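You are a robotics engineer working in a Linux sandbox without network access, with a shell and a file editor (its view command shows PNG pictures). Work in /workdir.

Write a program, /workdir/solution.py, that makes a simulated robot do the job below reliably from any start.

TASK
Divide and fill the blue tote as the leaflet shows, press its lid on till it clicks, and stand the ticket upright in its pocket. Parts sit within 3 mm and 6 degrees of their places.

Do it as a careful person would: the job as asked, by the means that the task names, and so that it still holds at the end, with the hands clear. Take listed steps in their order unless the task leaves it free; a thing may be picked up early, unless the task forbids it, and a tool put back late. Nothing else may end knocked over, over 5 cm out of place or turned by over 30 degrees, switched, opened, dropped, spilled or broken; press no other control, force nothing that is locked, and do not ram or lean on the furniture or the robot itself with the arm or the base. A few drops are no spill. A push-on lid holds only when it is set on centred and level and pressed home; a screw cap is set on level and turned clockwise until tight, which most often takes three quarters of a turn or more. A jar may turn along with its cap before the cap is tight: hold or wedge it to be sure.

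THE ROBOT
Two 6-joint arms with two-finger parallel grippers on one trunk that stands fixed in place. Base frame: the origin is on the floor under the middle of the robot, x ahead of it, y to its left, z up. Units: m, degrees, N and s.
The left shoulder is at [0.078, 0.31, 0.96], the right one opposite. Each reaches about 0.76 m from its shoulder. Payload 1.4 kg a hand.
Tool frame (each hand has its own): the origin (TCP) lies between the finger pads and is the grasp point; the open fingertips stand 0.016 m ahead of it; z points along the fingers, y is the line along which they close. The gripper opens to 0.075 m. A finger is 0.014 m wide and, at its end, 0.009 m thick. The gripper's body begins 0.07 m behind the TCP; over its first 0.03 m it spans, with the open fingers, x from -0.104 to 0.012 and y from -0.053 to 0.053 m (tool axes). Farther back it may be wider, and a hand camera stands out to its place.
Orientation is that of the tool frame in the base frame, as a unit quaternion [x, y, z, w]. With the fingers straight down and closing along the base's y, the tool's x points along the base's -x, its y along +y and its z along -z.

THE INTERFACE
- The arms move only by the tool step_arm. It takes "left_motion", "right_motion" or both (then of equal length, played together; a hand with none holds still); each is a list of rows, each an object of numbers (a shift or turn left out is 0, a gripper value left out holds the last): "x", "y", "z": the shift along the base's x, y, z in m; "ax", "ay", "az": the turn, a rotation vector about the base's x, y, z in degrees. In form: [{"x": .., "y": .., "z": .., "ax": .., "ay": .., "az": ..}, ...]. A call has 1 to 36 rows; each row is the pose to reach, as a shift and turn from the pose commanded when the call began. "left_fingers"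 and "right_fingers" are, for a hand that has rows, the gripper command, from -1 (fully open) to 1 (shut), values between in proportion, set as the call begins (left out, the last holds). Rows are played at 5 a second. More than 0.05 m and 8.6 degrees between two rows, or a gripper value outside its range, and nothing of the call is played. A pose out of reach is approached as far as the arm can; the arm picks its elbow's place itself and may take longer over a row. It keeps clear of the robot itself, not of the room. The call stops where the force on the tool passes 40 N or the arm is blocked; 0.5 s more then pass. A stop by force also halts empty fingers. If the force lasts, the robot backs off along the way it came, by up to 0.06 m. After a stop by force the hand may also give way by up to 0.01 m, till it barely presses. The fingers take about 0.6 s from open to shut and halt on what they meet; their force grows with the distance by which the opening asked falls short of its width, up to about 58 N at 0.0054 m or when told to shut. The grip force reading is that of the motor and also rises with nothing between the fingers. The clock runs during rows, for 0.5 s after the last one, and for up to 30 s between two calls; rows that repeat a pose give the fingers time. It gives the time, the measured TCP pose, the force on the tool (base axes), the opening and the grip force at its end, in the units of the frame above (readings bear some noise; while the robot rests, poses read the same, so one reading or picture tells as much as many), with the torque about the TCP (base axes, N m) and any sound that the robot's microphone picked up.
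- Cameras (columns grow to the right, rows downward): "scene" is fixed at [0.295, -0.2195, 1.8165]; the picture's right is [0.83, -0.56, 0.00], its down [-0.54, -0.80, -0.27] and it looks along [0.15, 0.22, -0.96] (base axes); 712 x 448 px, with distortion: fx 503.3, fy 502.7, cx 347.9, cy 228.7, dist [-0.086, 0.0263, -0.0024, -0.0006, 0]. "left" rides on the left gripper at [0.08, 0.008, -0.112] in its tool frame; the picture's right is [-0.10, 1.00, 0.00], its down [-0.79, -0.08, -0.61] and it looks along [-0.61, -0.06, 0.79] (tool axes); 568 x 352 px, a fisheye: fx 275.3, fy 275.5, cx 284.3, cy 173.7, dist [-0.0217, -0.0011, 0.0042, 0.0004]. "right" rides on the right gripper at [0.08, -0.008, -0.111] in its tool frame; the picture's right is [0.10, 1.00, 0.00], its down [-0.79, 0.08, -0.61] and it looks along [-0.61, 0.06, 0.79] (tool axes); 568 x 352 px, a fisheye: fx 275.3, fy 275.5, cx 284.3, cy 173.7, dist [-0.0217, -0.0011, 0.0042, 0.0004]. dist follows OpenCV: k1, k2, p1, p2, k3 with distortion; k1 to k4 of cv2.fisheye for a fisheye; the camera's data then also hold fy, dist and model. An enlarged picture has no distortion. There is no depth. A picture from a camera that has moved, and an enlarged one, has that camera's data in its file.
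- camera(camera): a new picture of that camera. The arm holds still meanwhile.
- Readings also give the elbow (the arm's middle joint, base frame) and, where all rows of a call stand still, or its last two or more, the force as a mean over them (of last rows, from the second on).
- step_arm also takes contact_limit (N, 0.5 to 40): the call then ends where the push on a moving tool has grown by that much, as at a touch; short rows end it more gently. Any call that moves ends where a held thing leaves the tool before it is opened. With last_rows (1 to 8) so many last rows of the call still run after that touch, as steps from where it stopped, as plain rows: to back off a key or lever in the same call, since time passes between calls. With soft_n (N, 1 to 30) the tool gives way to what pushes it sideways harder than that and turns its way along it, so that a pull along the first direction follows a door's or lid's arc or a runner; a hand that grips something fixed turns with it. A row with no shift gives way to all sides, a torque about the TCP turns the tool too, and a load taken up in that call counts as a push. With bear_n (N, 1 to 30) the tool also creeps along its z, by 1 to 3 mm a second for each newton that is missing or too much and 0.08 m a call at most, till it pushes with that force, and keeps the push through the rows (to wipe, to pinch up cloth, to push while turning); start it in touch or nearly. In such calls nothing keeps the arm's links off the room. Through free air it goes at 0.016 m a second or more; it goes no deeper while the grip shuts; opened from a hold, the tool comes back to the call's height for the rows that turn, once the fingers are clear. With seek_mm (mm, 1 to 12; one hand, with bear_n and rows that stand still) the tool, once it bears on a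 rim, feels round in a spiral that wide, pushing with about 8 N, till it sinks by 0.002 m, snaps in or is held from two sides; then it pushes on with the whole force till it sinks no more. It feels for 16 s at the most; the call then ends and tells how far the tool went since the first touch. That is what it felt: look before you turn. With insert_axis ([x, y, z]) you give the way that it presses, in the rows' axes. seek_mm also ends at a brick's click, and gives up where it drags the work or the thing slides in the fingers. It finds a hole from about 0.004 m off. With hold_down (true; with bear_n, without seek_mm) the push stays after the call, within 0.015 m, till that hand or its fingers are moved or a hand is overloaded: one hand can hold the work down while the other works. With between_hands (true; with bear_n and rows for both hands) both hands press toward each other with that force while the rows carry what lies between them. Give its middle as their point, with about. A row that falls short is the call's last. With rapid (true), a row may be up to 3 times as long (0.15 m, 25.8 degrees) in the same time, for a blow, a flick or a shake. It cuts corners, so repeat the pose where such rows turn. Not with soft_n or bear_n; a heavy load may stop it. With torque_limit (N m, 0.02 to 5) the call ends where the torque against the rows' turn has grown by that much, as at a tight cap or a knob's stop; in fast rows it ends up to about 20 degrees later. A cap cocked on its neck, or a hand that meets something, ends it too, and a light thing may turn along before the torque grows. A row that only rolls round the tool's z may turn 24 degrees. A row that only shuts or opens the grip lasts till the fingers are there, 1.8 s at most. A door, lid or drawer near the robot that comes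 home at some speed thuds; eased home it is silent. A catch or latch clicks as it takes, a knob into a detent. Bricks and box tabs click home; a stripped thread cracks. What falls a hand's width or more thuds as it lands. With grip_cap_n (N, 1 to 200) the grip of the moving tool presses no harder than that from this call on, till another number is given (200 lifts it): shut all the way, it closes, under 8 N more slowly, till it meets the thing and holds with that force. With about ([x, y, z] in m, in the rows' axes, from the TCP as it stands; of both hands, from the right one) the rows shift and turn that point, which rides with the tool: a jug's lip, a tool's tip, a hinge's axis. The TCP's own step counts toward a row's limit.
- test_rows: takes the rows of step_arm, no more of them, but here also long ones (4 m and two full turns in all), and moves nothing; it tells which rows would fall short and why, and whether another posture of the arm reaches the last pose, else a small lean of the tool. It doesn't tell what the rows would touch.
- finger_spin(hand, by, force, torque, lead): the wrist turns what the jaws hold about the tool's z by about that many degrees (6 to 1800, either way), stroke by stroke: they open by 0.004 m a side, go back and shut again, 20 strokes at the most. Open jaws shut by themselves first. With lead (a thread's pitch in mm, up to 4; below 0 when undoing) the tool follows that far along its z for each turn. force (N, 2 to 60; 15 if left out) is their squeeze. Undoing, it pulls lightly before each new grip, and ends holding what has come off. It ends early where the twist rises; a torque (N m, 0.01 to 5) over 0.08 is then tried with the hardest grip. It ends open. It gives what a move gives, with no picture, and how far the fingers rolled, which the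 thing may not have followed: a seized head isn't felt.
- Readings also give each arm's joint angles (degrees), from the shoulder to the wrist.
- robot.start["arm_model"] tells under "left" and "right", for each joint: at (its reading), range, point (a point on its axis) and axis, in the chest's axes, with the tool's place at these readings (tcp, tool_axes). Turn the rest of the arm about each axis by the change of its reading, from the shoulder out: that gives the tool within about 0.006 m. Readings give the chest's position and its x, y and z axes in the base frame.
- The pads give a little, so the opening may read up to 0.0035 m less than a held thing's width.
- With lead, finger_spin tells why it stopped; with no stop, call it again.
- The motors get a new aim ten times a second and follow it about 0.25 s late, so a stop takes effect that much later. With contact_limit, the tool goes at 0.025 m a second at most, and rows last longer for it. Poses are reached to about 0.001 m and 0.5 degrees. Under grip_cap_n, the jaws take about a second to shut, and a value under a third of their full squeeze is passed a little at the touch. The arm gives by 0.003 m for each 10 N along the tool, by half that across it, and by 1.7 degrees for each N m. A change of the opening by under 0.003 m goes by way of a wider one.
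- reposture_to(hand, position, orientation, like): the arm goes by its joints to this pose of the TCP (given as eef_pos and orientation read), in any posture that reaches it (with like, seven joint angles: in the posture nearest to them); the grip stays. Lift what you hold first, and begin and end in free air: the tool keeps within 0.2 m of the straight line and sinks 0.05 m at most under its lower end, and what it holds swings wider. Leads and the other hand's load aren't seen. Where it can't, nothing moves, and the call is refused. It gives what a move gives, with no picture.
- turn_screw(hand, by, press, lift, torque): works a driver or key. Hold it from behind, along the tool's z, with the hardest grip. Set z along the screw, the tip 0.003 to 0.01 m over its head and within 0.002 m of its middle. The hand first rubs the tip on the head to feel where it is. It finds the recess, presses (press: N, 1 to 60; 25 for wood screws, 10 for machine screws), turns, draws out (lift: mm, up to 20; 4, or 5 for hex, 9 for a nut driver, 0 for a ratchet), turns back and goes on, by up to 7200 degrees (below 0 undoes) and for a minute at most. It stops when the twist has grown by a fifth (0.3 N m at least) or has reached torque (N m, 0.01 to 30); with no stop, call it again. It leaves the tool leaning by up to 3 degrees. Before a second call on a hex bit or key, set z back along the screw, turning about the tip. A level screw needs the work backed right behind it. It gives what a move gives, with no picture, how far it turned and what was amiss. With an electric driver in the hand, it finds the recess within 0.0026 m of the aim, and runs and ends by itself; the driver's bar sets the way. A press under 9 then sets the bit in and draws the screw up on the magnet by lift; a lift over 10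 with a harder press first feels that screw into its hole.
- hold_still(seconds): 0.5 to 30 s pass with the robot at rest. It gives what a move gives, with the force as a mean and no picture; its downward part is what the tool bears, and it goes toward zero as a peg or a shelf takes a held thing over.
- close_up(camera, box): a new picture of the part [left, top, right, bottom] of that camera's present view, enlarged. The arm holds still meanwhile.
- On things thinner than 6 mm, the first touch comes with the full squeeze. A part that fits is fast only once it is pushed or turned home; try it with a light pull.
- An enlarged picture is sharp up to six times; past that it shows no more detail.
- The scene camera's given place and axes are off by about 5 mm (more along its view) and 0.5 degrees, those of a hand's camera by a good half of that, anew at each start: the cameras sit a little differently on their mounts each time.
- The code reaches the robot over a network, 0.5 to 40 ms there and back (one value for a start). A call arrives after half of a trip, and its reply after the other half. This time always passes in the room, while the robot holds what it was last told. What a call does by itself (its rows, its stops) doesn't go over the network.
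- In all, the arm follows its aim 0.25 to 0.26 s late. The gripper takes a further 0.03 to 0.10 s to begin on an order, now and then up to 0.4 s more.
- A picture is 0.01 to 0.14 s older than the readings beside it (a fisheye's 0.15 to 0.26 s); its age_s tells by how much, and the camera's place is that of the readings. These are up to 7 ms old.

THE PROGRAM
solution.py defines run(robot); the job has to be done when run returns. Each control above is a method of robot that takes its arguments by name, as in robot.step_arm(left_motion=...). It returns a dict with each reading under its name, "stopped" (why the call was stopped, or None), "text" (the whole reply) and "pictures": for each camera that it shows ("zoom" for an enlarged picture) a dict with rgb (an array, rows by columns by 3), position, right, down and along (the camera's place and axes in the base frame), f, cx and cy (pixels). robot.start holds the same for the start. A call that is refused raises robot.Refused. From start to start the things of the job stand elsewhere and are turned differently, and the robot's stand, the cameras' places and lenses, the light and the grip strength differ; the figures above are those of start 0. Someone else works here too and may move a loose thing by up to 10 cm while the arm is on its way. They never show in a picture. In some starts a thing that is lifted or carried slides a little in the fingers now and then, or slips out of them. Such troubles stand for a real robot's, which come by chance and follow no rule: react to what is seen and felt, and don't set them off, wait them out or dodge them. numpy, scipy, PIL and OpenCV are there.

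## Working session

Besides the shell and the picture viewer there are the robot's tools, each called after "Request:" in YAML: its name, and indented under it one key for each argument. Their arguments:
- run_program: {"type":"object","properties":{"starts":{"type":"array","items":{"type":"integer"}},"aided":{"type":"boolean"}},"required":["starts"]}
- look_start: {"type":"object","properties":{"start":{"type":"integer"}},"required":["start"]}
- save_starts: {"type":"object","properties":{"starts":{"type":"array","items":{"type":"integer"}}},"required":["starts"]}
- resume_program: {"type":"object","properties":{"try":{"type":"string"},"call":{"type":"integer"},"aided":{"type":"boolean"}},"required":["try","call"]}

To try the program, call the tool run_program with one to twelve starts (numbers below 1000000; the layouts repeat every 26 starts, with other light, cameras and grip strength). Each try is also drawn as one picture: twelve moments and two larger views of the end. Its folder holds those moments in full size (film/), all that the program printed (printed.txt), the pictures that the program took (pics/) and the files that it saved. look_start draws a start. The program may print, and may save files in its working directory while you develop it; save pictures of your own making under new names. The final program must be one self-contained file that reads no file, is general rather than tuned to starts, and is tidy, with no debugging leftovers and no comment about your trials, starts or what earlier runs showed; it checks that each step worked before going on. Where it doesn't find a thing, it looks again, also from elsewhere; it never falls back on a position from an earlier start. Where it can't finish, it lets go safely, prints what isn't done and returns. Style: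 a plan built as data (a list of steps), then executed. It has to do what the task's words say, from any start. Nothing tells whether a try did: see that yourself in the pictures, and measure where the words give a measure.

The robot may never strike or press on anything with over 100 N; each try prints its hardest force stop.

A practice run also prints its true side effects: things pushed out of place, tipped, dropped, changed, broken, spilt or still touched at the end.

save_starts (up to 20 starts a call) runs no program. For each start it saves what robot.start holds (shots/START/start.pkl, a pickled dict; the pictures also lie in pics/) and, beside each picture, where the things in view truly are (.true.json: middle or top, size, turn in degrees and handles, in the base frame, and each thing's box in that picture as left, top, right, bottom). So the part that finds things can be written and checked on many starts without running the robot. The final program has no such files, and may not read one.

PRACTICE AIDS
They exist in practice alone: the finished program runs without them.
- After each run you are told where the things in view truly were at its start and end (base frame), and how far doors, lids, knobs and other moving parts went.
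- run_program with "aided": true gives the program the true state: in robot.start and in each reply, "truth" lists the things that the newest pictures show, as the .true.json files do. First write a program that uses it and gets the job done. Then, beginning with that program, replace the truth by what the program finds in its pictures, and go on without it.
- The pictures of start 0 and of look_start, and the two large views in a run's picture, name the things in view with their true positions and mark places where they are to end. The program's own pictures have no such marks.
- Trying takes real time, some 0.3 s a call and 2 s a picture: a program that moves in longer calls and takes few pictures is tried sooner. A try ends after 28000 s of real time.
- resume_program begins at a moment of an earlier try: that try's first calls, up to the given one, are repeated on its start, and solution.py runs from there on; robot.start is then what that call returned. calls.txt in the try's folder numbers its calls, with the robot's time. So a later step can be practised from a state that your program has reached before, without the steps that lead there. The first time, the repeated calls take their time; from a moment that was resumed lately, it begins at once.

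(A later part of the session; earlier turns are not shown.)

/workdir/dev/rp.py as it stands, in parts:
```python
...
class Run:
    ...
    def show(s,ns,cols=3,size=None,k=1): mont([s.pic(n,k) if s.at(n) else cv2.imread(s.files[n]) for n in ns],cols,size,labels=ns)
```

Request:
run_program:
  starts: [105,106,108,109,111,117,123,128]
  aided: true

```text
start 105: the program ran to its end; ended at 1068 s after 584 calls; force stops 0; side effects: none; picture: runs/032_start105/film.png
truly, at the start (base frame, m): blue tote middle [0.347, 0.189, 0.765], turned -6.0 degrees; long divider middle [0.355, 0.385, 0.765], turned -123.0 degrees; short divider middle [0.418, 0.344, 0.765], turned -123.0 degrees; long divider middle [0.387, 0.364, 0.765], turned -123.0 degrees; short divider middle [0.45, 0.323, 0.765], turned -123.0 degrees; blacked spacer tube middle [0.406, -0.161, 0.77], turned -32.0 degrees; blacked spacer tube middle [0.525, -0.192, 0.77], turned -96.0 degrees; blacked spacer tube middle [0.581, -0.136, 0.77], turned -21.0 degrees; grooved chrome ferrule middle [0.496, -0.128, 0.77], turned 3.0 degrees; grooved chrome ferrule middle [0.552, 0.047, 0.77], turned -94.0 degrees; grooved chrome ferrule middle [0.591, -0.056, 0.77], turned -174.0 degrees; anodised grip sleeve middle [0.512, -0.033, 0.77], turned -156.0 degrees; anodised grip sleeve middle [0.434, -0.234, 0.77], turned -174.0 degrees; anodised grip sleeve middle [0.509, 0.126, 0.77], turned 89.0 degrees; batch ticket middle [0.323, 0.406, 0.768], turned -123.0 degrees; tote lid middle [0.355, -0.038, 0.767], turned 96.0 degrees
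truly, at the end (base frame, m): blue tote middle [0.347, 0.201, 0.765], turned 144.0 degrees; long divider middle [0.358, 0.216, 0.766], turned 144.0 degrees; short divider middle [0.361, 0.184, 0.766], turned -126.0 degrees; long divider middle [0.336, 0.186, 0.766], turned 144.0 degrees; short divider middle [0.326, 0.209, 0.766], turned -126.0 degrees; blacked spacer tube middle [0.333, 0.255, 0.777], turned 82.0 degrees; blacked spacer tube middle [0.367, 0.23, 0.777], turned -55.0 degrees; blacked spacer tube middle [0.403, 0.205, 0.777], turned 18.0 degrees; grooved chrome ferrule middle [0.346, 0.2, 0.777], turned 33.0 degrees; anodised grip sleeve middle [0.323, 0.169, 0.777], turned -131.0 degrees; anodised grip sleeve middle [0.289, 0.195, 0.777], turned -74.0 degrees; anodised grip sleeve middle [0.356, 0.144, 0.777], turned 69.0 degrees; batch ticket middle [0.321, 0.406, 0.768], turned -123.0 degrees; tote lid middle [0.344, 0.197, 0.809], turned 143.0 degrees; divider stand middle [0.385, 0.365, 0.749], turned -123.0 degrees; nail box middle [0.352, -0.595, 0.751], turned -82.0 degrees
Trouble while trying to stand a chrome ferrule in its cell: the chrome ferrule stands 2.7 mm off its place
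Trouble while trying to press the lid on till it clicks: the hand doesn't come to rest over the lid
Trouble while trying to press the lid on till it clicks: the hand doesn't come to rest over the lid
Trouble while trying to press the lid on till it clicks: the hand doesn't come to rest over the lid
Trouble while trying to press the lid on till it clicks: the hand doesn't come to rest over the lid
Trouble while trying to press the lid on till it clicks: the hand doesn't come to rest over the lid
Trouble while trying to press the lid on till it clicks: the hand doesn't come to rest over the lid
Trouble while trying to press the lid on till it clicks: the hand doesn't come to rest over the lid
Not done: press the lid on till it clicks; stand the ticket in its pocket; see that the ticket stands upright
calls 584 time 1068.0

start 106: the program ran to its end; ended at 1208 s after 786 calls; force stops 0; side effects: none; picture: runs/032_start106/film.png
truly, at the start (base frame, m): blue tote middle [0.372, 0.063, 0.765], turned -3.0 degrees; long divider middle [0.355, 0.266, 0.765], turned -95.0 degrees; short divider middle [0.431, 0.258, 0.765], turned -95.0 degrees; long divider middle [0.393, 0.262, 0.765], turned -95.0 degrees; short divider middle [0.469, 0.255, 0.765], turned -95.0 degrees; blacked spacer tube middle [0.399, -0.188, 0.77], turned 169.0 degrees; blacked spacer tube middle [0.388, -0.099, 0.77], turned 46.0 degrees; blacked spacer tube middle [0.333, -0.132, 0.77], turned 115.0 degrees; grooved chrome ferrule middle [0.405, -0.358, 0.77], turned 140.0 degrees; grooved chrome ferrule middle [0.342, -0.367, 0.77], turned 125.0 degrees; grooved chrome ferrule middle [0.299, -0.285, 0.77], turned 142.0 degrees; anodised grip sleeve middle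 [0.457, -0.172, 0.77], turned 98.0 degrees; anodised grip sleeve middle [0.32, -0.211, 0.77], turned 78.0 degrees; anodised grip sleeve middle [0.61, -0.228, 0.77], turned 177.0 degrees; batch ticket middle [0.318, 0.269, 0.768], turned -95.0 degrees; tote lid middle [0.543, 0.039, 0.767], turned -178.0 degrees
truly, at the end (base frame, m): blue tote middle [0.379, 0.069, 0.765], turned 126.0 degrees; long divider middle [0.395, 0.08, 0.766], turned 126.0 degrees; short divider middle [0.388, 0.048, 0.766], turned -144.0 degrees; long divider middle [0.365, 0.058, 0.766], turned 126.0 degrees; short divider middle [0.363, 0.083, 0.766], turned -144.0 degrees; blacked spacer tube middle [0.399, -0.188, 0.77], turned 169.0 degrees; blacked spacer tube middle [0.388, -0.099, 0.77], turned 46.0 degrees; blacked spacer tube middle [0.333, -0.132, 0.77], turned 115.0 degrees; grooved chrome ferrule middle [0.405, -0.358, 0.77], turned 140.0 degrees; grooved chrome ferrule middle [0.342, -0.367, 0.77], turned 125.0 degrees; grooved chrome ferrule middle [0.299, -0.285, 0.77], turned 142.0 degrees; anodised grip sleeve middle [0.347, 0.047, 0.777], turned 132.0 degrees; anodised grip sleeve middle [0.375, 0.011, 0.777], turned 161.0 degrees; anodised grip sleeve middle [0.442, -0.069, 0.772], turned -116.0 degrees; batch ticket middle [0.319, 0.269, 0.768], turned -95.0 degrees; tote lid middle [0.543, 0.039, 0.767], turned -178.0 degrees
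Trouble while trying to stand a red sleeve in its cell: the left arm stopped: stopped in row 9 (left hand): the held thing left the tool; the commanded pose is now the measured one
#176 DROP red sleeve [ 308.1 -218.6  826.3] [-194.   206.3   81.7]
#178 FOUND red sleeve [ 295.5 -209.5  758. ] [-12.6   9.1  18. ] 90 [(0.68, 167)]
Trouble while trying to stand a red sleeve in its cell: the right arm stopped: stopped in row 9 (right hand): the held thing left the tool; the commanded pose is now the measured one
#191 DROP red sleeve [ 593.9 -244.8  820.3] [-376.7  -15.1   77.1]
#193 FOUND red sleeve [ 591.2 -251.3  740. ] [-2.7 -6.5  0. ] 0 [(0.74, 166)]
Trouble while trying to stand a red sleeve in its cell: the right arm stopped: stopped in row 9 (right hand): the held thing left the tool; the commanded pose is now the measured one
#201 DROP red sleeve [ 579.  -253.5  814.7] [-375.5    2.1   71.4]
#203 FOUND red sleeve [ 580.5 -223.9  758. ] [ 1.5 29.7 18. ] 90 [(0.67, 167)]
Trouble while trying to stand a red sleeve in its cell: the hand doesn't come to rest over the tote
Trouble while trying to stand a red sleeve in its cell: the red sleeve doesn't go into its cell
Trouble while trying to stand a red sleeve in its cell: the red sleeve doesn't go into its cell
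Trouble while trying to stand a red sleeve in its cell: the red sleeve doesn't go into its cell
Trouble while trying to stand a red sleeve in its cell: the red sleeve doesn't go into its cell
Trouble while trying to stand a red sleeve in its cell: the red sleeve doesn't go into its cell
Trouble while trying to stand a red sleeve in its cell: the red sleeve doesn't go into its cell
Not done: stand a red sleeve in its cell; stand a chrome ferrule in its cell; stand a black tube in its cell; press the lid on till it clicks; stand the ticket in its pocket; see that the ticket stands upright
calls 786 time 1207.8

start 108: the program ran to its end; ended at 920 s after 509 calls; force stops 0; side effects: none; picture: runs/032_start108/film.png
truly, at the start (base frame, m): blue tote middle [0.43, 0.152, 0.765], turned 127.0 degrees; long divider middle [0.402, 0.4, 0.765], turned -100.0 degrees; short divider middle [0.477, 0.387, 0.765], turned -100.0 degrees; long divider middle [0.439, 0.394, 0.765], turned -100.0 degrees; short divider middle [0.514, 0.38, 0.765], turned -100.0 degrees; blacked spacer tube middle [0.321, -0.066, 0.77], turned 20.0 degrees; blacked spacer tube middle [0.573, -0.001, 0.77], turned -165.0 degrees; blacked spacer tube middle [0.39, -0.079, 0.77], turned 104.0 degrees; grooved chrome ferrule middle [0.467, -0.273, 0.77], turned 58.0 degrees; grooved chrome ferrule middle [0.595, -0.066, 0.77], turned -162.0 degrees; grooved chrome ferrule middle [0.582, 0.243, 0.77], turned -90.0 degrees; anodised grip sleeve middle [0.593, -0.182, 0.77], turned -148.0 degrees; anodised grip sleeve middle [0.456, -0.054, 0.77], turned 86.0 degrees; anodised grip sleeve middle [0.525, -0.171, 0.77], turned 8.0 degrees; batch ticket middle [0.364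, 0.407, 0.768], turned -100.0 degrees; tote lid middle [0.61, 0.116, 0.767], turned -79.0 degrees
truly, at the end (base frame, m): blue tote middle [0.429, 0.149, 0.765], turned 141.0 degrees; long divider middle [0.441, 0.163, 0.766], turned 141.0 degrees; short divider middle [0.443, 0.131, 0.766], turned -129.0 degrees; long divider middle [0.417, 0.134, 0.766], turned 141.0 degrees; short divider middle [0.409, 0.158, 0.766], turned -129.0 degrees; blacked spacer tube middle [0.451, 0.175, 0.777], turned 117.0 degrees; blacked spacer tube middle [0.484, 0.147, 0.777], turned -84.0 degrees; grooved chrome ferrule middle [0.463, 0.12, 0.777], turned 111.0 degrees; grooved chrome ferrule middle [0.43, 0.15, 0.777], turned -68.0 degrees; anodised grip sleeve middle [0.371, 0.147, 0.777], turned -52.0 degrees; anodised grip sleeve middle [0.405, 0.118, 0.777], turned 109.0 degrees; anodised grip sleeve middle [0.437, 0.092, 0.777], turned -16.0 degrees; batch ticket middle [0.466, 0.195, 0.769], turned -39.0 degrees; tote lid middle [0.426, 0.145, 0.808], turned -39.0 degrees; divider stand middle [0.436, 0.394, 0.749], turned -100.0 degrees; nail box middle [0.402, -0.595, 0.751], turned -82.0 degrees
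Trouble while trying to stand a chrome ferrule in its cell: the chrome ferrule stands 2.7 mm off its place
Trouble while trying to stand a black tube in its cell: the black tube stands 2.6 mm off its place
The tote is filled and shut, and the ticket stands in its pocket.
calls 509 time 920.2

start 109: the program ran to its end; ended at 887 s after 489 calls; force stops 0; side effects: none; picture: runs/032_start109/film.png
truly, at the start (base frame, m): blue tote middle [0.427, 0.14, 0.765], turned -90.0 degrees; long divider middle [0.419, 0.392, 0.765], turned -103.0 degrees; short divider middle [0.494, 0.375, 0.765], turned -103.0 degrees; long divider middle [0.457, 0.383, 0.765], turned -103.0 degrees; short divider middle [0.531, 0.366, 0.765], turned -103.0 degrees; blacked spacer tube middle [0.465, -0.029, 0.77], turned -138.0 degrees; blacked spacer tube middle [0.321, 0.177, 0.77], turned -14.0 degrees; blacked spacer tube middle [0.596, -0.11, 0.77], turned 9.0 degrees; grooved chrome ferrule middle [0.397, -0.027, 0.77], turned -66.0 degrees; grooved chrome ferrule middle [0.568, -0.005, 0.77], turned 139.0 degrees; grooved chrome ferrule middle [0.478, -0.107, 0.77], turned 40.0 degrees; anodised grip sleeve middle [0.517, -0.199, 0.77], turned -158.0 degrees; anodised grip sleeve middle [0.341, 0.264, 0.77], turned -28.0 degrees; anodised grip sleeve middle [0.41, -0.129, 0.77], turned 166.0 degrees; batch ticket middle [0.383, 0.401, 0.768], turned -103.0 degrees; tote lid middle [0.593, 0.116, 0.767], turned -102.0 degrees
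truly, at the end (base frame, m): blue tote middle [0.428, 0.143, 0.765], turned -37.0 degrees; long divider middle [0.446, 0.166, 0.766], turned 142.0 degrees; short divider middle [0.449, 0.134, 0.766], turned -127.0 degrees; long divider middle [0.424, 0.137, 0.766], turned 143.0 degrees; short divider middle [0.415, 0.16, 0.766], turned -127.0 degrees; blacked spacer tube middle [0.455, 0.177, 0.777], turned -55.0 degrees; blacked spacer tube middle [0.49, 0.152, 0.777], turned 40.0 degrees; blacked spacer tube middle [0.421, 0.205, 0.777], turned 47.0 degrees; grooved chrome ferrule middle [0.436, 0.152, 0.777], turned 4.0 degrees; grooved chrome ferrule middle [0.469, 0.127, 0.777], turned 64.0 degrees; anodised grip sleeve middle [0.409, 0.118, 0.777], turned -119.0 degrees; anodised grip sleeve middle [0.376, 0.145, 0.777], turned -50.0 degrees; anodised grip sleeve middle [0.445, 0.093, 0.777], turned -170.0 degrees; batch ticket middle [0.486, 0.213, 0.744], turned -37.0 degrees; tote lid middle [0.431, 0.147, 0.809], turned -37.0 degrees; divider stand middle [0.456, 0.383, 0.749], turned -103.0 degrees
Trouble while trying to stand a chrome ferrule in its cell: the chrome ferrule stands 4.2 mm off its place
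Trouble while trying to see that the ticket stands upright: the ticket isn't seen upright in its pocket
The tote is filled and shut, and the ticket stands in its pocket.
calls 489 time 886.8

start 111: the program ran to its end; ended at 864 s after 538 calls; force stops 0; side effects: none; picture: runs/032_start111/film.png
truly, at the start (base frame, m): blue tote middle [0.307, 0.045, 0.765], turned -60.0 degrees; long divider middle [0.345, 0.284, 0.765], turned -86.0 degrees; short divider middle [0.421, 0.289, 0.765], turned -86.0 degrees; long divider middle [0.383, 0.286, 0.765], turned -86.0 degrees; short divider middle [0.459, 0.292, 0.765], turned -86.0 degrees; blacked spacer tube middle [0.391, -0.267, 0.77], turned 19.0 degrees; blacked spacer tube middle [0.507, -0.068, 0.77], turned 140.0 degrees; blacked spacer tube middle [0.563, -0.317, 0.77], turned -46.0 degrees; grooved chrome ferrule middle [0.271, -0.134, 0.77], turned -123.0 degrees; grooved chrome ferrule middle [0.227, -0.282, 0.77], turned 7.0 degrees; grooved chrome ferrule middle [0.383, -0.206, 0.77], turned 88.0 degrees; anodised grip sleeve middle [0.257, -0.216, 0.77], turned -142.0 degrees; anodised grip sleeve middle [0.501, -0.191, 0.77], turned 13.0 degrees; anodised grip sleeve middle [0.544, -0.253, 0.77], turned 89.0 degrees; batch ticket middle [0.307, 0.281, 0.768], turned -86.0 degrees; tote lid middle [0.507, 0.108, 0.767], turned -98.0 degrees
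truly, at the end (base frame, m): blue tote middle [0.318, 0.055, 0.765], turned 115.0 degrees; long divider middle [0.335, 0.063, 0.766], turned -65.0 degrees; short divider middle [0.323, 0.033, 0.766], turned -155.0 degrees; long divider middle [0.302, 0.047, 0.766], turned -65.0 degrees; short divider middle [0.304, 0.072, 0.766], turned -155.0 degrees; blacked spacer tube middle [0.33, 0.109, 0.777], turned 72.0 degrees; blacked spacer tube middle [0.367, 0.031, 0.777], turned 132.0 degrees; blacked spacer tube middle [0.351, 0.071, 0.777], turned -6.0 degrees; grooved chrome ferrule middle [0.337, 0.015, 0.777], turned -172.0 degrees; grooved chrome ferrule middle [0.3, 0.094, 0.777], turned -23.0 degrees; grooved chrome ferrule middle [0.322, 0.052, 0.777], turned 129.0 degrees; anodised grip sleeve middle [0.3, 0.0, 0.777], turned -121.0 degrees; anodised grip sleeve middle [0.283, 0.039, 0.777], turned 69.0 degrees; anodised grip sleeve middle [0.265, 0.077, 0.777], turned 174.0 degrees; batch ticket middle [0.306, 0.28, 0.768], turned -85.0 degrees; tote lid middle [0.371, -0.102, 0.769], turned 117.0 degrees
Trouble while trying to stand a chrome ferrule in its cell: the left arm stopped: stopped in row 9 (left hand): the held thing left the tool; the commanded pose is now the measured one
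#265 DROP chrome ferrule [ 223.5 -281.8  826. ] [-267.   216.4   80.3]
#272 FOUND chrome ferrule [ 219.1 -279.7  740. ] [-4.4  2.   0. ] 0 [(0.52, 166), (0.59, 167)]
#334 FOUND black tube [ 534.  -149.7  740. ] [ 39.6 -81.6   2.5] 0 [(0.78, 166)]
Trouble while trying to stand a black tube in its cell: the black tube wasn't where it had been
Trouble while trying to stand a black tube in its cell: the black tube stands 2.9 mm off its place
Trouble while trying to press the lid on till it clicks: the hand doesn't come to rest over the tote
Trouble while trying to press the lid on till it clicks: the hand doesn't come to rest over the tote
Trouble while trying to press the lid on till it clicks: the hand doesn't come to rest over the tote
Trouble while trying to press the lid on till it clicks: the hand doesn't come to rest over the tote
Trouble while trying to press the lid on till it clicks: the hand doesn't come to rest over the tote
Trouble while trying to press the lid on till it clicks: the hand doesn't come to rest over the tote
Trouble while trying to press the lid on till it clicks: the hand doesn't come to rest over the tote
Not done: press the lid on till it clicks; stand the ticket in its pocket; see that the ticket stands upright
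calls 538 time 863.7

start 117: the program ran to its end; ended at 674 s after 370 calls; force stops 0; side effects: none; picture: runs/032_start117/film.png
truly, at the start (base frame, m): blue tote middle [0.301, -0.013, 0.765], turned -6.0 degrees; long divider middle [0.384, 0.306, 0.765], turned -81.0 degrees; short divider middle [0.459, 0.318, 0.765], turned -81.0 degrees; long divider middle [0.421, 0.312, 0.765], turned -81.0 degrees; short divider middle [0.496, 0.324, 0.765], turned -81.0 degrees; blacked spacer tube middle [0.224, 0.111, 0.77], turned -120.0 degrees; blacked spacer tube middle [0.309, -0.242, 0.77], turned 35.0 degrees; blacked spacer tube middle [0.403, -0.145, 0.77], turned -39.0 degrees; grooved chrome ferrule middle [0.52, -0.267, 0.77], turned -168.0 degrees; grooved chrome ferrule middle [0.408, -0.283, 0.77], turned -117.0 degrees; grooved chrome ferrule middle [0.555, -0.148, 0.77], turned -88.0 degrees; anodised grip sleeve middle [0.465, -0.187, 0.77], turned 145.0 degrees; anodised grip sleeve middle [0.255, -0.142, 0.77], turned 24.0 degrees; anodised grip sleeve middle [0.52, 0.028, 0.77], turned -114.0 degrees; batch ticket middle [0.346, 0.3, 0.768], turned -81.0 degrees; tote lid middle [0.491, 0.158, 0.767], turned 7.0 degrees
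truly, at the end (base frame, m): blue tote middle [0.302, -0.015, 0.765], turned 110.0 degrees; long divider middle [0.32, -0.008, 0.766], turned -70.0 degrees; short divider middle [0.304, -0.037, 0.765], turned -160.0 degrees; long divider middle [0.284, -0.021, 0.766], turned -70.0 degrees; short divider middle [0.289, 0.003, 0.766], turned -159.0 degrees; blacked spacer tube middle [0.224, 0.111, 0.77], turned -120.0 degrees; blacked spacer tube middle [0.309, -0.242, 0.77], turned 35.0 degrees; blacked spacer tube middle [0.403, -0.145, 0.77], turned -39.0 degrees; grooved chrome ferrule middle [0.304, -0.014, 0.777], turned -117.0 degrees; grooved chrome ferrule middle [0.3, -0.179, 0.77], turned -69.0 degrees; grooved chrome ferrule middle [0.317, -0.055, 0.775], turned -84.0 degrees; anodised grip sleeve middle [0.25, 0.01, 0.778], turned -134.0 degrees; anodised grip sleeve middle [0.278, -0.07, 0.775], turned 42.0 degrees; anodised grip sleeve middle [0.264, -0.031, 0.776], turned -155.0 degrees; batch ticket middle [0.344, 0.3, 0.768], turned -81.0 degrees; tote lid middle [0.491, 0.158, 0.767], turned 7.0 degrees
Trouble while trying to stand a chrome ferrule in its cell: the chrome ferrule stands 6.1 mm off its place
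Trouble while trying to stand a chrome ferrule in its cell: the hand doesn't come to rest over the tote
#343 FOUND tote [294.1 -19.4 741.1] [-0.5  1.2  0.1] 6 [(0.93, 410)]
Trouble while trying to stand a chrome ferrule in its cell: the tote wasn't where it had been
#348 FOUND tote [293.2 -20.5 740.6] [-0.9 -1.  -0.5] 5 [(0.89, 409)]
Trouble while trying to stand a chrome ferrule in its cell: the tote wasn't where it had been
#353 FOUND tote [293.8 -19.9 740.9] [0.6 0.6 0.2] 6 [(0.93, 418)]
Trouble while trying to stand a chrome ferrule in its cell: the tote wasn't where it had been
#358 FOUND tote [293.1 -19.6 741.2] [-0.7  0.3  0.3] 6 [(0.93, 418)]
Trouble while trying to stand a chrome ferrule in its cell: the tote wasn't where it had been
#363 FOUND tote [293.5 -19.8 740.7] [ 0.4 -0.2 -0.5] 6 [(0.93, 414)]
Trouble while trying to stand a chrome ferrule in its cell: the tote wasn't where it had been
Not done: stand a chrome ferrule in its cell; stand a black tube in its cell; press the lid on till it clicks; stand the ticket in its pocket; see that the ticket stands upright
calls 370 time 674.3

start 123: the program ran to its end; ended at 865 s after 468 calls; force stops 0; side effects: none; picture: runs/032_start123/film.png
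truly, at the start (base frame, m): blue tote middle [0.376, -0.028, 0.765], turned 121.0 degrees; long divider middle [0.452, 0.29, 0.765], turned -109.0 degrees; short divider middle [0.524, 0.265, 0.765], turned -109.0 degrees; long divider middle [0.488, 0.277, 0.765], turned -109.0 degrees; short divider middle [0.56, 0.253, 0.765], turned -109.0 degrees; blacked spacer tube middle [0.629, -0.331, 0.77], turned 39.0 degrees; blacked spacer tube middle [0.521, -0.312, 0.77], turned 146.0 degrees; blacked spacer tube middle [0.535, -0.129, 0.77], turned 51.0 degrees; grooved chrome ferrule middle [0.617, -0.19, 0.77], turned -3.0 degrees; grooved chrome ferrule middle [0.42, -0.159, 0.77], turned -64.0 degrees; grooved chrome ferrule middle [0.493, -0.25, 0.77], turned 66.0 degrees; anodised grip sleeve middle [0.397, -0.282, 0.77], turned -129.0 degrees; anodised grip sleeve middle [0.326, -0.225, 0.77], turned 18.0 degrees; anodised grip sleeve middle [0.439, -0.379, 0.77], turned -8.0 degrees; batch ticket middle [0.416, 0.302, 0.768], turned -109.0 degrees; tote lid middle [0.546, 0.079, 0.767], turned -93.0 degrees
truly, at the end (base frame, m): blue tote middle [0.37, -0.029, 0.765], turned -61.0 degrees; long divider middle [0.386, -0.02, 0.766], turned 119.0 degrees; short divider middle [0.385, -0.045, 0.766], turned 29.0 degrees; long divider middle [0.353, -0.038, 0.766], turned 119.0 degrees; blacked spacer tube middle [0.36, -0.083, 0.777], turned 68.0 degrees; blacked spacer tube middle [0.339, -0.045, 0.777], turned 175.0 degrees; blacked spacer tube middle [0.32, -0.007, 0.777], turned 84.0 degrees; grooved chrome ferrule middle [0.393, -0.064, 0.777], turned 12.0 degrees; grooved chrome ferrule middle [0.35, 0.01, 0.777], turned -50.0 degrees; grooved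 chrome ferrule middle [0.371, -0.027, 0.777], turned 110.0 degrees; anodised grip sleeve middle [0.384, 0.03, 0.777], turned -41.0 degrees; anodised grip sleeve middle [0.425, -0.045, 0.777], turned 32.0 degrees; anodised grip sleeve middle [0.405, -0.008, 0.777], turned 51.0 degrees; batch ticket middle [0.318, -0.057, 0.769], turned 119.0 degrees; tote lid middle [0.375, -0.026, 0.808], turned -61.0 degrees; divider stand middle [0.486, 0.278, 0.749], turned -108.0 degrees
#348 FOUND black tube [ 601.4 -148.4  740. ] [ 73.  -13.9   2. ] 0 [(0.73, 141)]
Trouble while trying to stand a black tube in its cell: the black tube wasn't where it had been
The tote is filled and shut, and the ticket stands in its pocket.
calls 468 time 864.6

start 128: the program ran to its end; ended at 549 s after 286 calls; force stops 0; side effects: none; picture: runs/032_start128/film.png
truly, at the start (base frame, m): blue tote middle [0.391, 0.194, 0.765], turned 19.0 degrees; long divider middle [0.459, 0.407, 0.765], turned -74.0 degrees; short divider middle [0.532, 0.427, 0.765], turned -74.0 degrees; long divider middle [0.495, 0.417, 0.765], turned -74.0 degrees; short divider middle [0.568, 0.438, 0.765], turned -74.0 degrees; blacked spacer tube middle [0.446, -0.127, 0.77], turned 136.0 degrees; blacked spacer tube middle [0.403, -0.028, 0.77], turned 156.0 degrees; blacked spacer tube middle [0.309, 0.036, 0.77], turned 146.0 degrees; grooved chrome ferrule middle [0.456, 0.039, 0.77], turned -96.0 degrees; grooved chrome ferrule middle [0.325, -0.152, 0.77], turned 12.0 degrees; grooved chrome ferrule middle [0.46, -0.206, 0.77], turned 78.0 degrees; anodised grip sleeve middle [0.561, -0.059, 0.77], turned -9.0 degrees; anodised grip sleeve middle [0.521, 0.058, 0.77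], turned -41.0 degrees; anodised grip sleeve middle [0.377, 0.043, 0.77], turned -150.0 degrees; batch ticket middle [0.422, 0.396, 0.768], turned -74.0 degrees; tote lid middle [0.56, 0.196, 0.767], turned -87.0 degrees
truly, at the end (base frame, m): blue tote middle [0.388, 0.197, 0.765], turned -31.0 degrees; long divider middle [0.398, 0.213, 0.766], turned -31.0 degrees; short divider middle [0.373, 0.212, 0.766], turned 59.0 degrees; long divider middle [0.379, 0.181, 0.766], turned 149.0 degrees; short divider middle [0.41, 0.19, 0.766], turned 59.0 degrees; blacked spacer tube middle [0.446, -0.127, 0.77], turned 136.0 degrees; blacked spacer tube middle [0.403, -0.028, 0.77], turned 156.0 degrees; blacked spacer tube middle [0.309, 0.036, 0.77], turned 146.0 degrees; grooved chrome ferrule middle [0.389, 0.196, 0.777], turned -22.0 degrees; grooved chrome ferrule middle [0.325, -0.152, 0.77], turned 12.0 degrees; grooved chrome ferrule middle [0.35, 0.219, 0.777], turned 122.0 degrees; anodised grip sleeve middle [0.443, 0.208, 0.777], turned 5.0 degrees; anodised grip sleeve middle [0.372, 0.252, 0.777], turned -27.0 degrees; anodised grip sleeve middle [0.407, 0.23, 0.777], turned -76.0 degrees; batch ticket middle [0.386, 0.403, 0.768], turned -89.0 degrees; tote lid middle [0.56, 0.196, 0.767], turned -87.0 degrees
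#54 DRAW 5 [inf inf inf 8.3 6.8 5.5 5.1 5.1 4.7]
#59 DRAW [ 0.2 -5.2 -0.5 -1.4 -0.3 -0.1]
Trouble while trying to stand a chrome ferrule in its cell: the chrome ferrule is out of reach
Trouble while trying to stand a chrome ferrule in its cell: the chrome ferrule is out of reach
Trouble while trying to stand a chrome ferrule in its cell: the chrome ferrule is out of reach
Trouble while trying to stand a chrome ferrule in its cell: the chrome ferrule is out of reach
Trouble while trying to stand a chrome ferrule in its cell: the chrome ferrule is out of reach
Trouble while trying to stand a chrome ferrule in its cell: the chrome ferrule is out of reach
Trouble while trying to stand a chrome ferrule in its cell: the chrome ferrule is out of reach
Not done: stand a chrome ferrule in its cell; stand a black tube in its cell; press the lid on till it clicks; stand the ticket in its pocket; see that the ticket stands upright
calls 286 time 548.9
```

```bash
cd /workdir/runs; awk -F'[# ]' '$2>=455 && $2<=520' 032_start105/notes.txt | grep -v miss | cut -c1-160 | head -50; echo; awk -F'[# ]' '$2>=405 && $2<=450' 032_start111/notes.txt | cut -c1-160 | head -50
```

```text
#455 hover lid [ 1.8 -0.8  1.4 -0.2  0.4  0.2]
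#457 hover lid [-0.7 -0.7 -0.8 -0.  -0.1  0. ]
#457 trouble the hand doesn't come to rest over the lid
#457 TAKE lid right 28 2.8
#459 hover lid [-0.6  1.   0.  -0.2 -0.1  0.1]
#461 hover lid [-0.4  0.2 -0.1  0.   0.2  0. ]
#462 down [-2.2  0.4 -0.5 -0.  -0.1  0. ]
#463 width 63.0
#466 hover tote [ 2.5 -3.  -2.9 -0.6 -0.1  0.1]
#468 hover tote [ 1.3 -1.7 -3.4 -0.8  0.1  0.2]
#470 hover tote [ 0.   1.4  0.7 -0.4 -0.2 -0. ]
#472 hover tote [-0.1 -0.8 -1.5 -0.3 -0.   0. ]
#473 lower -3 [-0.1 -0.4  0.3 -0.3 -0.   0. ] [1.2, 2.0, 2.9]
#477 hover lid [-1.4 -0.9 -7.9 -0.3 -0.5  0.2]
#479 hover lid [-2.1 -0.1 -3.5 -0.1 -0.3  0.1]
#479 trouble the hand doesn't come to rest over the lid
#479 TAKE lid right 28 2.8
#481 hover lid [-1.9  0.3 -2.5 -0.1 -0.7 -0.1]
#483 hover lid [-0.   0.4  1.1 -0.  -0.4  0.1]
#484 down [-2.   0.6 -0.5 -0.1 -0.5  0.2]
#485 width 63.2
#488 hover tote [ 3.2 -4.7 -3.3 -0.4 -0.1 -0. ]
#490 hover tote [ 0.3 -1.3 -4.3 -0.9  0.1  0.2]
#492 hover tote [-0.1  0.2 -1.  -0.1 -0.2  0.1]
#493 lower -3 [-1.3  0.1  0.6 -0.3 -0.1  0. ] [0.1, -0.3, 2.4]
#497 hover lid [-6.   1.4 -2.6 -0.2 -0.5 -0. ]
#499 hover lid [-0.8 -1.  -1.6 -0.  -0.8 -0.1]
#499 trouble the hand doesn't come to rest over the lid
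#499 TAKE lid right 28 2.8
#501 hover lid [-1.3 -0.5 -2.6 -0.1 -0.4  0.1]
#503 hover lid [-1.7  0.5 -0.1 -0.2 -0.2  0.1]
#504 down [-2.5  1.5 -1.1 -0.3 -0.3  0. ]
#505 width 63.4
#508 hover tote [ 3.2 -5.2 -7.2 -0.4 -0.1 -0.1]
#510 hover tote [ 0.9  1.1  1.9 -0.3  0.1 -0.1]
#512 hover tote [-0.6  0.3 -1.1 -0.3  0.1  0. ]
#513 lower -3 [-0.1 -0.   1.  -0.3  0.  -0. ] [1.8, 2.0, 3.1]
#517 hover lid [-1.8 -0.  -1.6 -0.3 -0.3  0.1]
#519 hover lid [-4.   0.6 -2.6 -0.1 -1.  -0.1]

#405 miss [-0.3 -1.5  1.6 -0.9 -0.9  0.1] [ 0.   2.3  5.  -6.9  0.   0. ]
#406 hover lid [ 0.  -2.2 -5.2  0.9 -0.6 -0.2]
#407 miss [ 0.  -0.4  0.6 -0.6  0.1  0.3] [ 0.   2.7  3.8 -6.5  0.   0. ]
#408 hover lid [ 0.2  1.1  0.2  0.  -0.3 -0.4]
#409 down [-0.6 -0.8 -0.5  0.1 -0.2 -0.3]
#410 width 63.2
#413 miss [-0.1 -0.6  2.3 -2.7 -0.1  0.6] [ 0.   2.3  5.5 -7.4  0.   0. ]
#414 hover tote [-1.   2.2 -6.6 -2.   0.3  0.8]
#416 hover tote [-8.6 -3.6 36.2 -0.6  1.5 -0.1]
#418 hover tote [-10.1  -5.   37.3  -0.7   1.6  -0. ]
#420 hover tote [-11.   -4.   37.8  -0.3   1.8   0.1]
#422 hover tote [-15.9  -5.8  46.1  -0.    2.5   0.1]
#424 hover tote [-15.8  -3.6  35.8   0.8   2.    0.1]
#426 hover tote [-18.5  -4.4  45.5  -0.    3.3  -0. ]
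#428 hover tote [-18.4  -4.5  46.3  -0.1   3.6   0. ]
#428 trouble the hand doesn't come to rest over the tote
#431 hover tote [-16.3  -2.5  45.9   0.4   3.6   0.2]
#433 hover tote [-15.7  -2.3  46.7   0.5   3.6   0.3]
#435 hover tote [-15.7  -2.3  46.7   0.5   3.6   0.3]
#437 hover tote [-15.7  -2.3  47.3   0.4   3.7   0.3]
#439 hover tote [-15.7  -2.5  47.3   0.4   3.6   0.3]
#441 hover tote [-15.3  -2.4  47.2   0.4   3.7   0.3]
#443 hover tote [-15.4  -2.5  47.2   0.4   3.6   0.3]
#445 hover tote [-15.3  -2.5  47.2   0.4   3.6   0.3]
#445 trouble the hand doesn't come to rest over the tote
#448 hover tote [-16.3  -2.8  47.    0.1   4.    0.2]
#450 hover tote [-15.6  -3.6  47.2   0.1   4.1   0.3]
```

```bash
cd /workdir/dev; cat > why.py <<'E'
from rp import *
import re,sys
R=Run(sys.argv[1]); a,b=int(sys.argv[2]),int(sys.argv[3]); side=sys.argv[4]
for n,r in R.calls.items():
    if a<=n<=b: print(n,np.array(r[side+'_eef_pos'])*1e3,np.delete(r[side+'_joint angles'],2),r[side+'_ft_force'],round(r[side+'_width']*1e3,1),[l for l in r['text'].split('\n') if not re.match(r'(time|left_|right_|chest|truth|left joints|right joints)',l)])
E
python3 why.py 032_start111 409 420 left; python3 why.py 032_start111 409 420 right | head -3;  grep TAKE /workdir/runs/032_start111/notes.txt | tail -2
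```

```text
409 [502.9 104.  798.6] [24.1 43.5 87.5 25.2 93.7 12.2] [-0.4, 0.3, 1.7] 75.1 []
410 [502.9 104.2 798.2] [24.1 43.6 87.5 25.1 93.8 12.2] [-0.2, 1.3, 2.8] 63.2 []
411 [497.4 107.6 872.3] [24.1 37.8 79.2 41.  93.9 12.2] [1.0, 0.2, -3.0] 63.2 []
412 [353.4  49.2 911.7] [ 39.   25.2  88.   66.9  72.  -97.9] [2.5, -0.5, -0.6] 63.2 []
413 [309.9  38.8 873.9] [  42.8   24.1   98.7   62.7   69.4 -114.6] [-0.5, -0.2, -1.0] 63.2 []
415 [321.2  36.6 890.2] [  41.1   24.9   94.1   66.7   68.  -117.3] [-5.1, 2.6, -2.6] 63.2 ['left hand out of reach, approached as far as the arm can: row 3 (row 3: joint 6 at its end (1 is at the shoulder); short by 0.005 m and 1.0 degrees)']
417 [322.7  36.8 890.4] [  41.2   24.8   93.9   66.8   68.  -117.2] [0.4, 0.3, -3.1] 63.2 ['left hand out of reach, approached as far as the arm can: row 1 (row 1: joint 6 at its end (1 is at the shoulder); short by 0.008 m and 2.0 degrees)']
419 [322.9  36.3 890.8] [  41.    24.9   93.8   66.9   67.6 -117.4] [-4.5, 2.7, -2.6] 63.2 ['left hand out of reach, approached as far as the arm can: row 1 (row 1: joint 6 at its end (1 is at the shoulder); short by 0.006 m and 2.0 degrees)']
409 [ 292.1 -382.  1010.3] [-15.2   1.   96.3  79.5  92.8 -14.8] [2.4, -0.1, 0.6] 32.7 []
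410 [ 292.  -382.  1010.2] [-15.2   1.   96.4  79.5  92.8 -14.8] [2.1, -0.5, 1.6] 32.7 []
411 [ 291.9 -382.  1010.2] [-15.2   1.   96.4  79.5  92.8 -14.8] [1.9, -0.1, 0.5] 32.7 []
#380 TAKE black tube right 22 3.4
#403 TAKE lid left 22 4.2
```

```bash
cd /workdir/dev; awk -F'[# ]' '$2>=262 && $2<=345' ../runs/032_start117/notes.txt | grep -v miss | cut -c1-170; python3 - <<'E'
from rp import *
R=Run('032_start117'); ns=[n for n in R.files if 262<=n<=345]; print(ns); R.show(ns[-12:],4,460)
E
```

```text
#263 hover tote [-0.8 -0.4 -1.4 -0.2  0.4 -0. ]
#264 lower 44.0 [ 0.6 -0.2 43.3 -0.2  0.4 -0. ] [1.1, -0.2, 0.4]
#265 lower 39.291349317024014 [ 0.6 -0.3 39.  -0.2  0.4 -0. ] [-1.0, -0.7, 1.0]
#266 lower 33.28968449815816 [ 1.4 -0.1 33.  -0.1  0.3 -0. ] [0.5, -0.6, 1.3]
#267 lower 27.276506187013684 [ 0.4 -0.  27.  -0.1  0.4 -0. ] [0.5, -0.4, 0.4]
#268 lower 17.26201551038066 [ 1.7  0.6 16.4 -0.2  0.4 -0.1] [0.3, 0.4, 1.2]
#269 lower 8.505296108636276 [ 1.9  0.4  8.4 -0.1  0.3 -0.1] [0.1, -0.1, 1.2]
#270 lower 2.3366782261959544 [ 1.3 -0.1  2.  -0.2  0.4 -0.1] [0.5, -1.3, -0.1]
#271 lower -1.1628433419030897 [ 2.   1.  -0.4 -0.   0.2 -0. ] [0.2, -0.4, 2.8]
#274 PLACED chrome ferrule (True, True) [-42.8  -5.7   4. ] [ 0.2  0.2  0.  -0.1 -0.  -0. ]
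#274 TAKE chrome ferrule right 22 5.0
#276 hover chrome ferrule [-6.1  0.5 -1.9 -0.2 -1.3  0. ]
#278 hover chrome ferrule [-1.6  0.1  0.5  0.2  0.1 -0.1]
#279 down [ 0.3  0.2 -0.1  0.2  0.2  0.1]
#280 width 29.1
#283 hover tote [-7.2  8.7  5.5 -0.4 -0.4 -0.2]
#285 hover tote [ 3.8 -3.2 -5.6  1.   2.2 -0.1]
#287 hover tote [-3.5  3.3  4.1 -0.2  0.2 -0.1]
#289 hover tote [ 1.9 -2.2 -2.3  0.2  0.2  0.1]
#291 hover tote [-0.8  1.5  1.1  0.3  0.7 -0.3]
#293 hover tote [-1.9 -1.9 -0.4  0.5  0.4  0.2]
#295 hover tote [ 2.5  2.5  1.  -0.2 -0.1 -0.4]
#297 hover tote [ 0.6 -1.1 -0.6  0.3  0.5  0.1]
#298 lower 44.0 [ 1.3 -0.3 43.2 -0.   0.2 -0.1] [1.4, 0.6, 0.9]
#299 lower 39.322696398927334 [ 0.7  0.2 39.1  0.1  0.1 -0.1] [0.4, 0.1, 0.6]
#300 lower 33.27582603591195 [ 1.2  0.4 33.6 -0.   0.  -0. ] [0.3, -0.9, 1.5]
#301 lower 27.023517730700725 [ 0.6  0.4 26.7  0.   0.2 -0. ] [-0.1, -1.5, 0.5]
#302 lower 17.159529496891217 [ 0.1  0.3 16.3  0.2  0.4 -0.2] [-0.2, 0.4, 1.4]
#303 lower 8.424590934826028 [ 0.1  0.9  9.   0.2  0.6 -0.1] [0.4, -0.4, 2.9]
#304 lower 2.0222525482757194 [ 2.7  1.7  7.7  0.3  0.2 -0.2] [-0.6, -1.3, 5.3]
#305 lower -3.7637096110235233 [ 4.1  1.4  7.1  0.4 -0.1 -0.1] [-1.5, -1.9, 8.9]
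#306 lower -7.711518317431137 [ 5.4  1.4  6.5  0.5 -0.5 -0.2] [-0.4, -3.0, 11.0]
#307 lower -12.0 [ 6.9  2.5  6.3  1.1 -1.2 -0.1] [-1.9, -2.0, 14.6]
#308 lower -13.0 [ 6.6  2.2  6.   1.1 -1.2 -0.2] [-1.2, -2.2, 15.6]
#311 PLACED chrome ferrule (True, True) [48.4 -8.5  4.2] [ 5.9  1.7  0.2  0.   0.1 -0. ]
#311 trouble the chrome ferrule stands 6.1 mm off its place
#311 TAKE chrome ferrule right 22 5.5
#313 hover tote [-4.8 -2.5  0.3 -1.   0.4  0.2]
#315 hover tote [-0.7  3.1 -3.8  0.9 -1.  -0.1]
#317 hover tote [-2.2 -3.6  3.5 -1.5  1.4  0.4]
#319 hover tote [ 0.9  4.6 -4.4  1.7 -1.2 -0.3]
#321 hover tote [-1.9 -5.2  3.8 -1.2  0.9  0.2]
#323 hover tote [ 1.9  4.9 -3.1  1.5 -1.2 -0.4]
#325 hover tote [-1.2 -4.7  4.  -1.6  1.   0.2]
#327 hover tote [ 1.5  5.2 -5.   1.5 -1.2 -0.3]
#327 trouble the hand doesn't come to rest over the tote
#328 TAKE chrome ferrule right 22 5.5
#330 hover tote [-0.3 -5.3  5.5 -0.7  0.6 -0.1]
#332 hover tote [ 0.9  4.3 -4.3  1.2 -0.9 -0.3]
#334 hover tote [-0.7 -3.   3.1  0.2 -0.5  0. ]
#336 hover tote [ 0.1  0.7 -2.   0.2 -0.  -0. ]
#337 down [-0.2  0.5  0.3  0.2 -0.  -0. ]
#338 width 29.6
#343 FOUND tote [294.1 -19.4 741.1] [-0.5  1.2  0.1] 6 [(0.93, 410)]
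#343 trouble the tote wasn't where it had been
[263, 274, 276, 278, 283, 285, 287, 289, 291, 293, 295, 297, 311, 313, 315, 317, 319, 321, 323, 325, 327, 330, 332, 334, 336, 341, 343]
```

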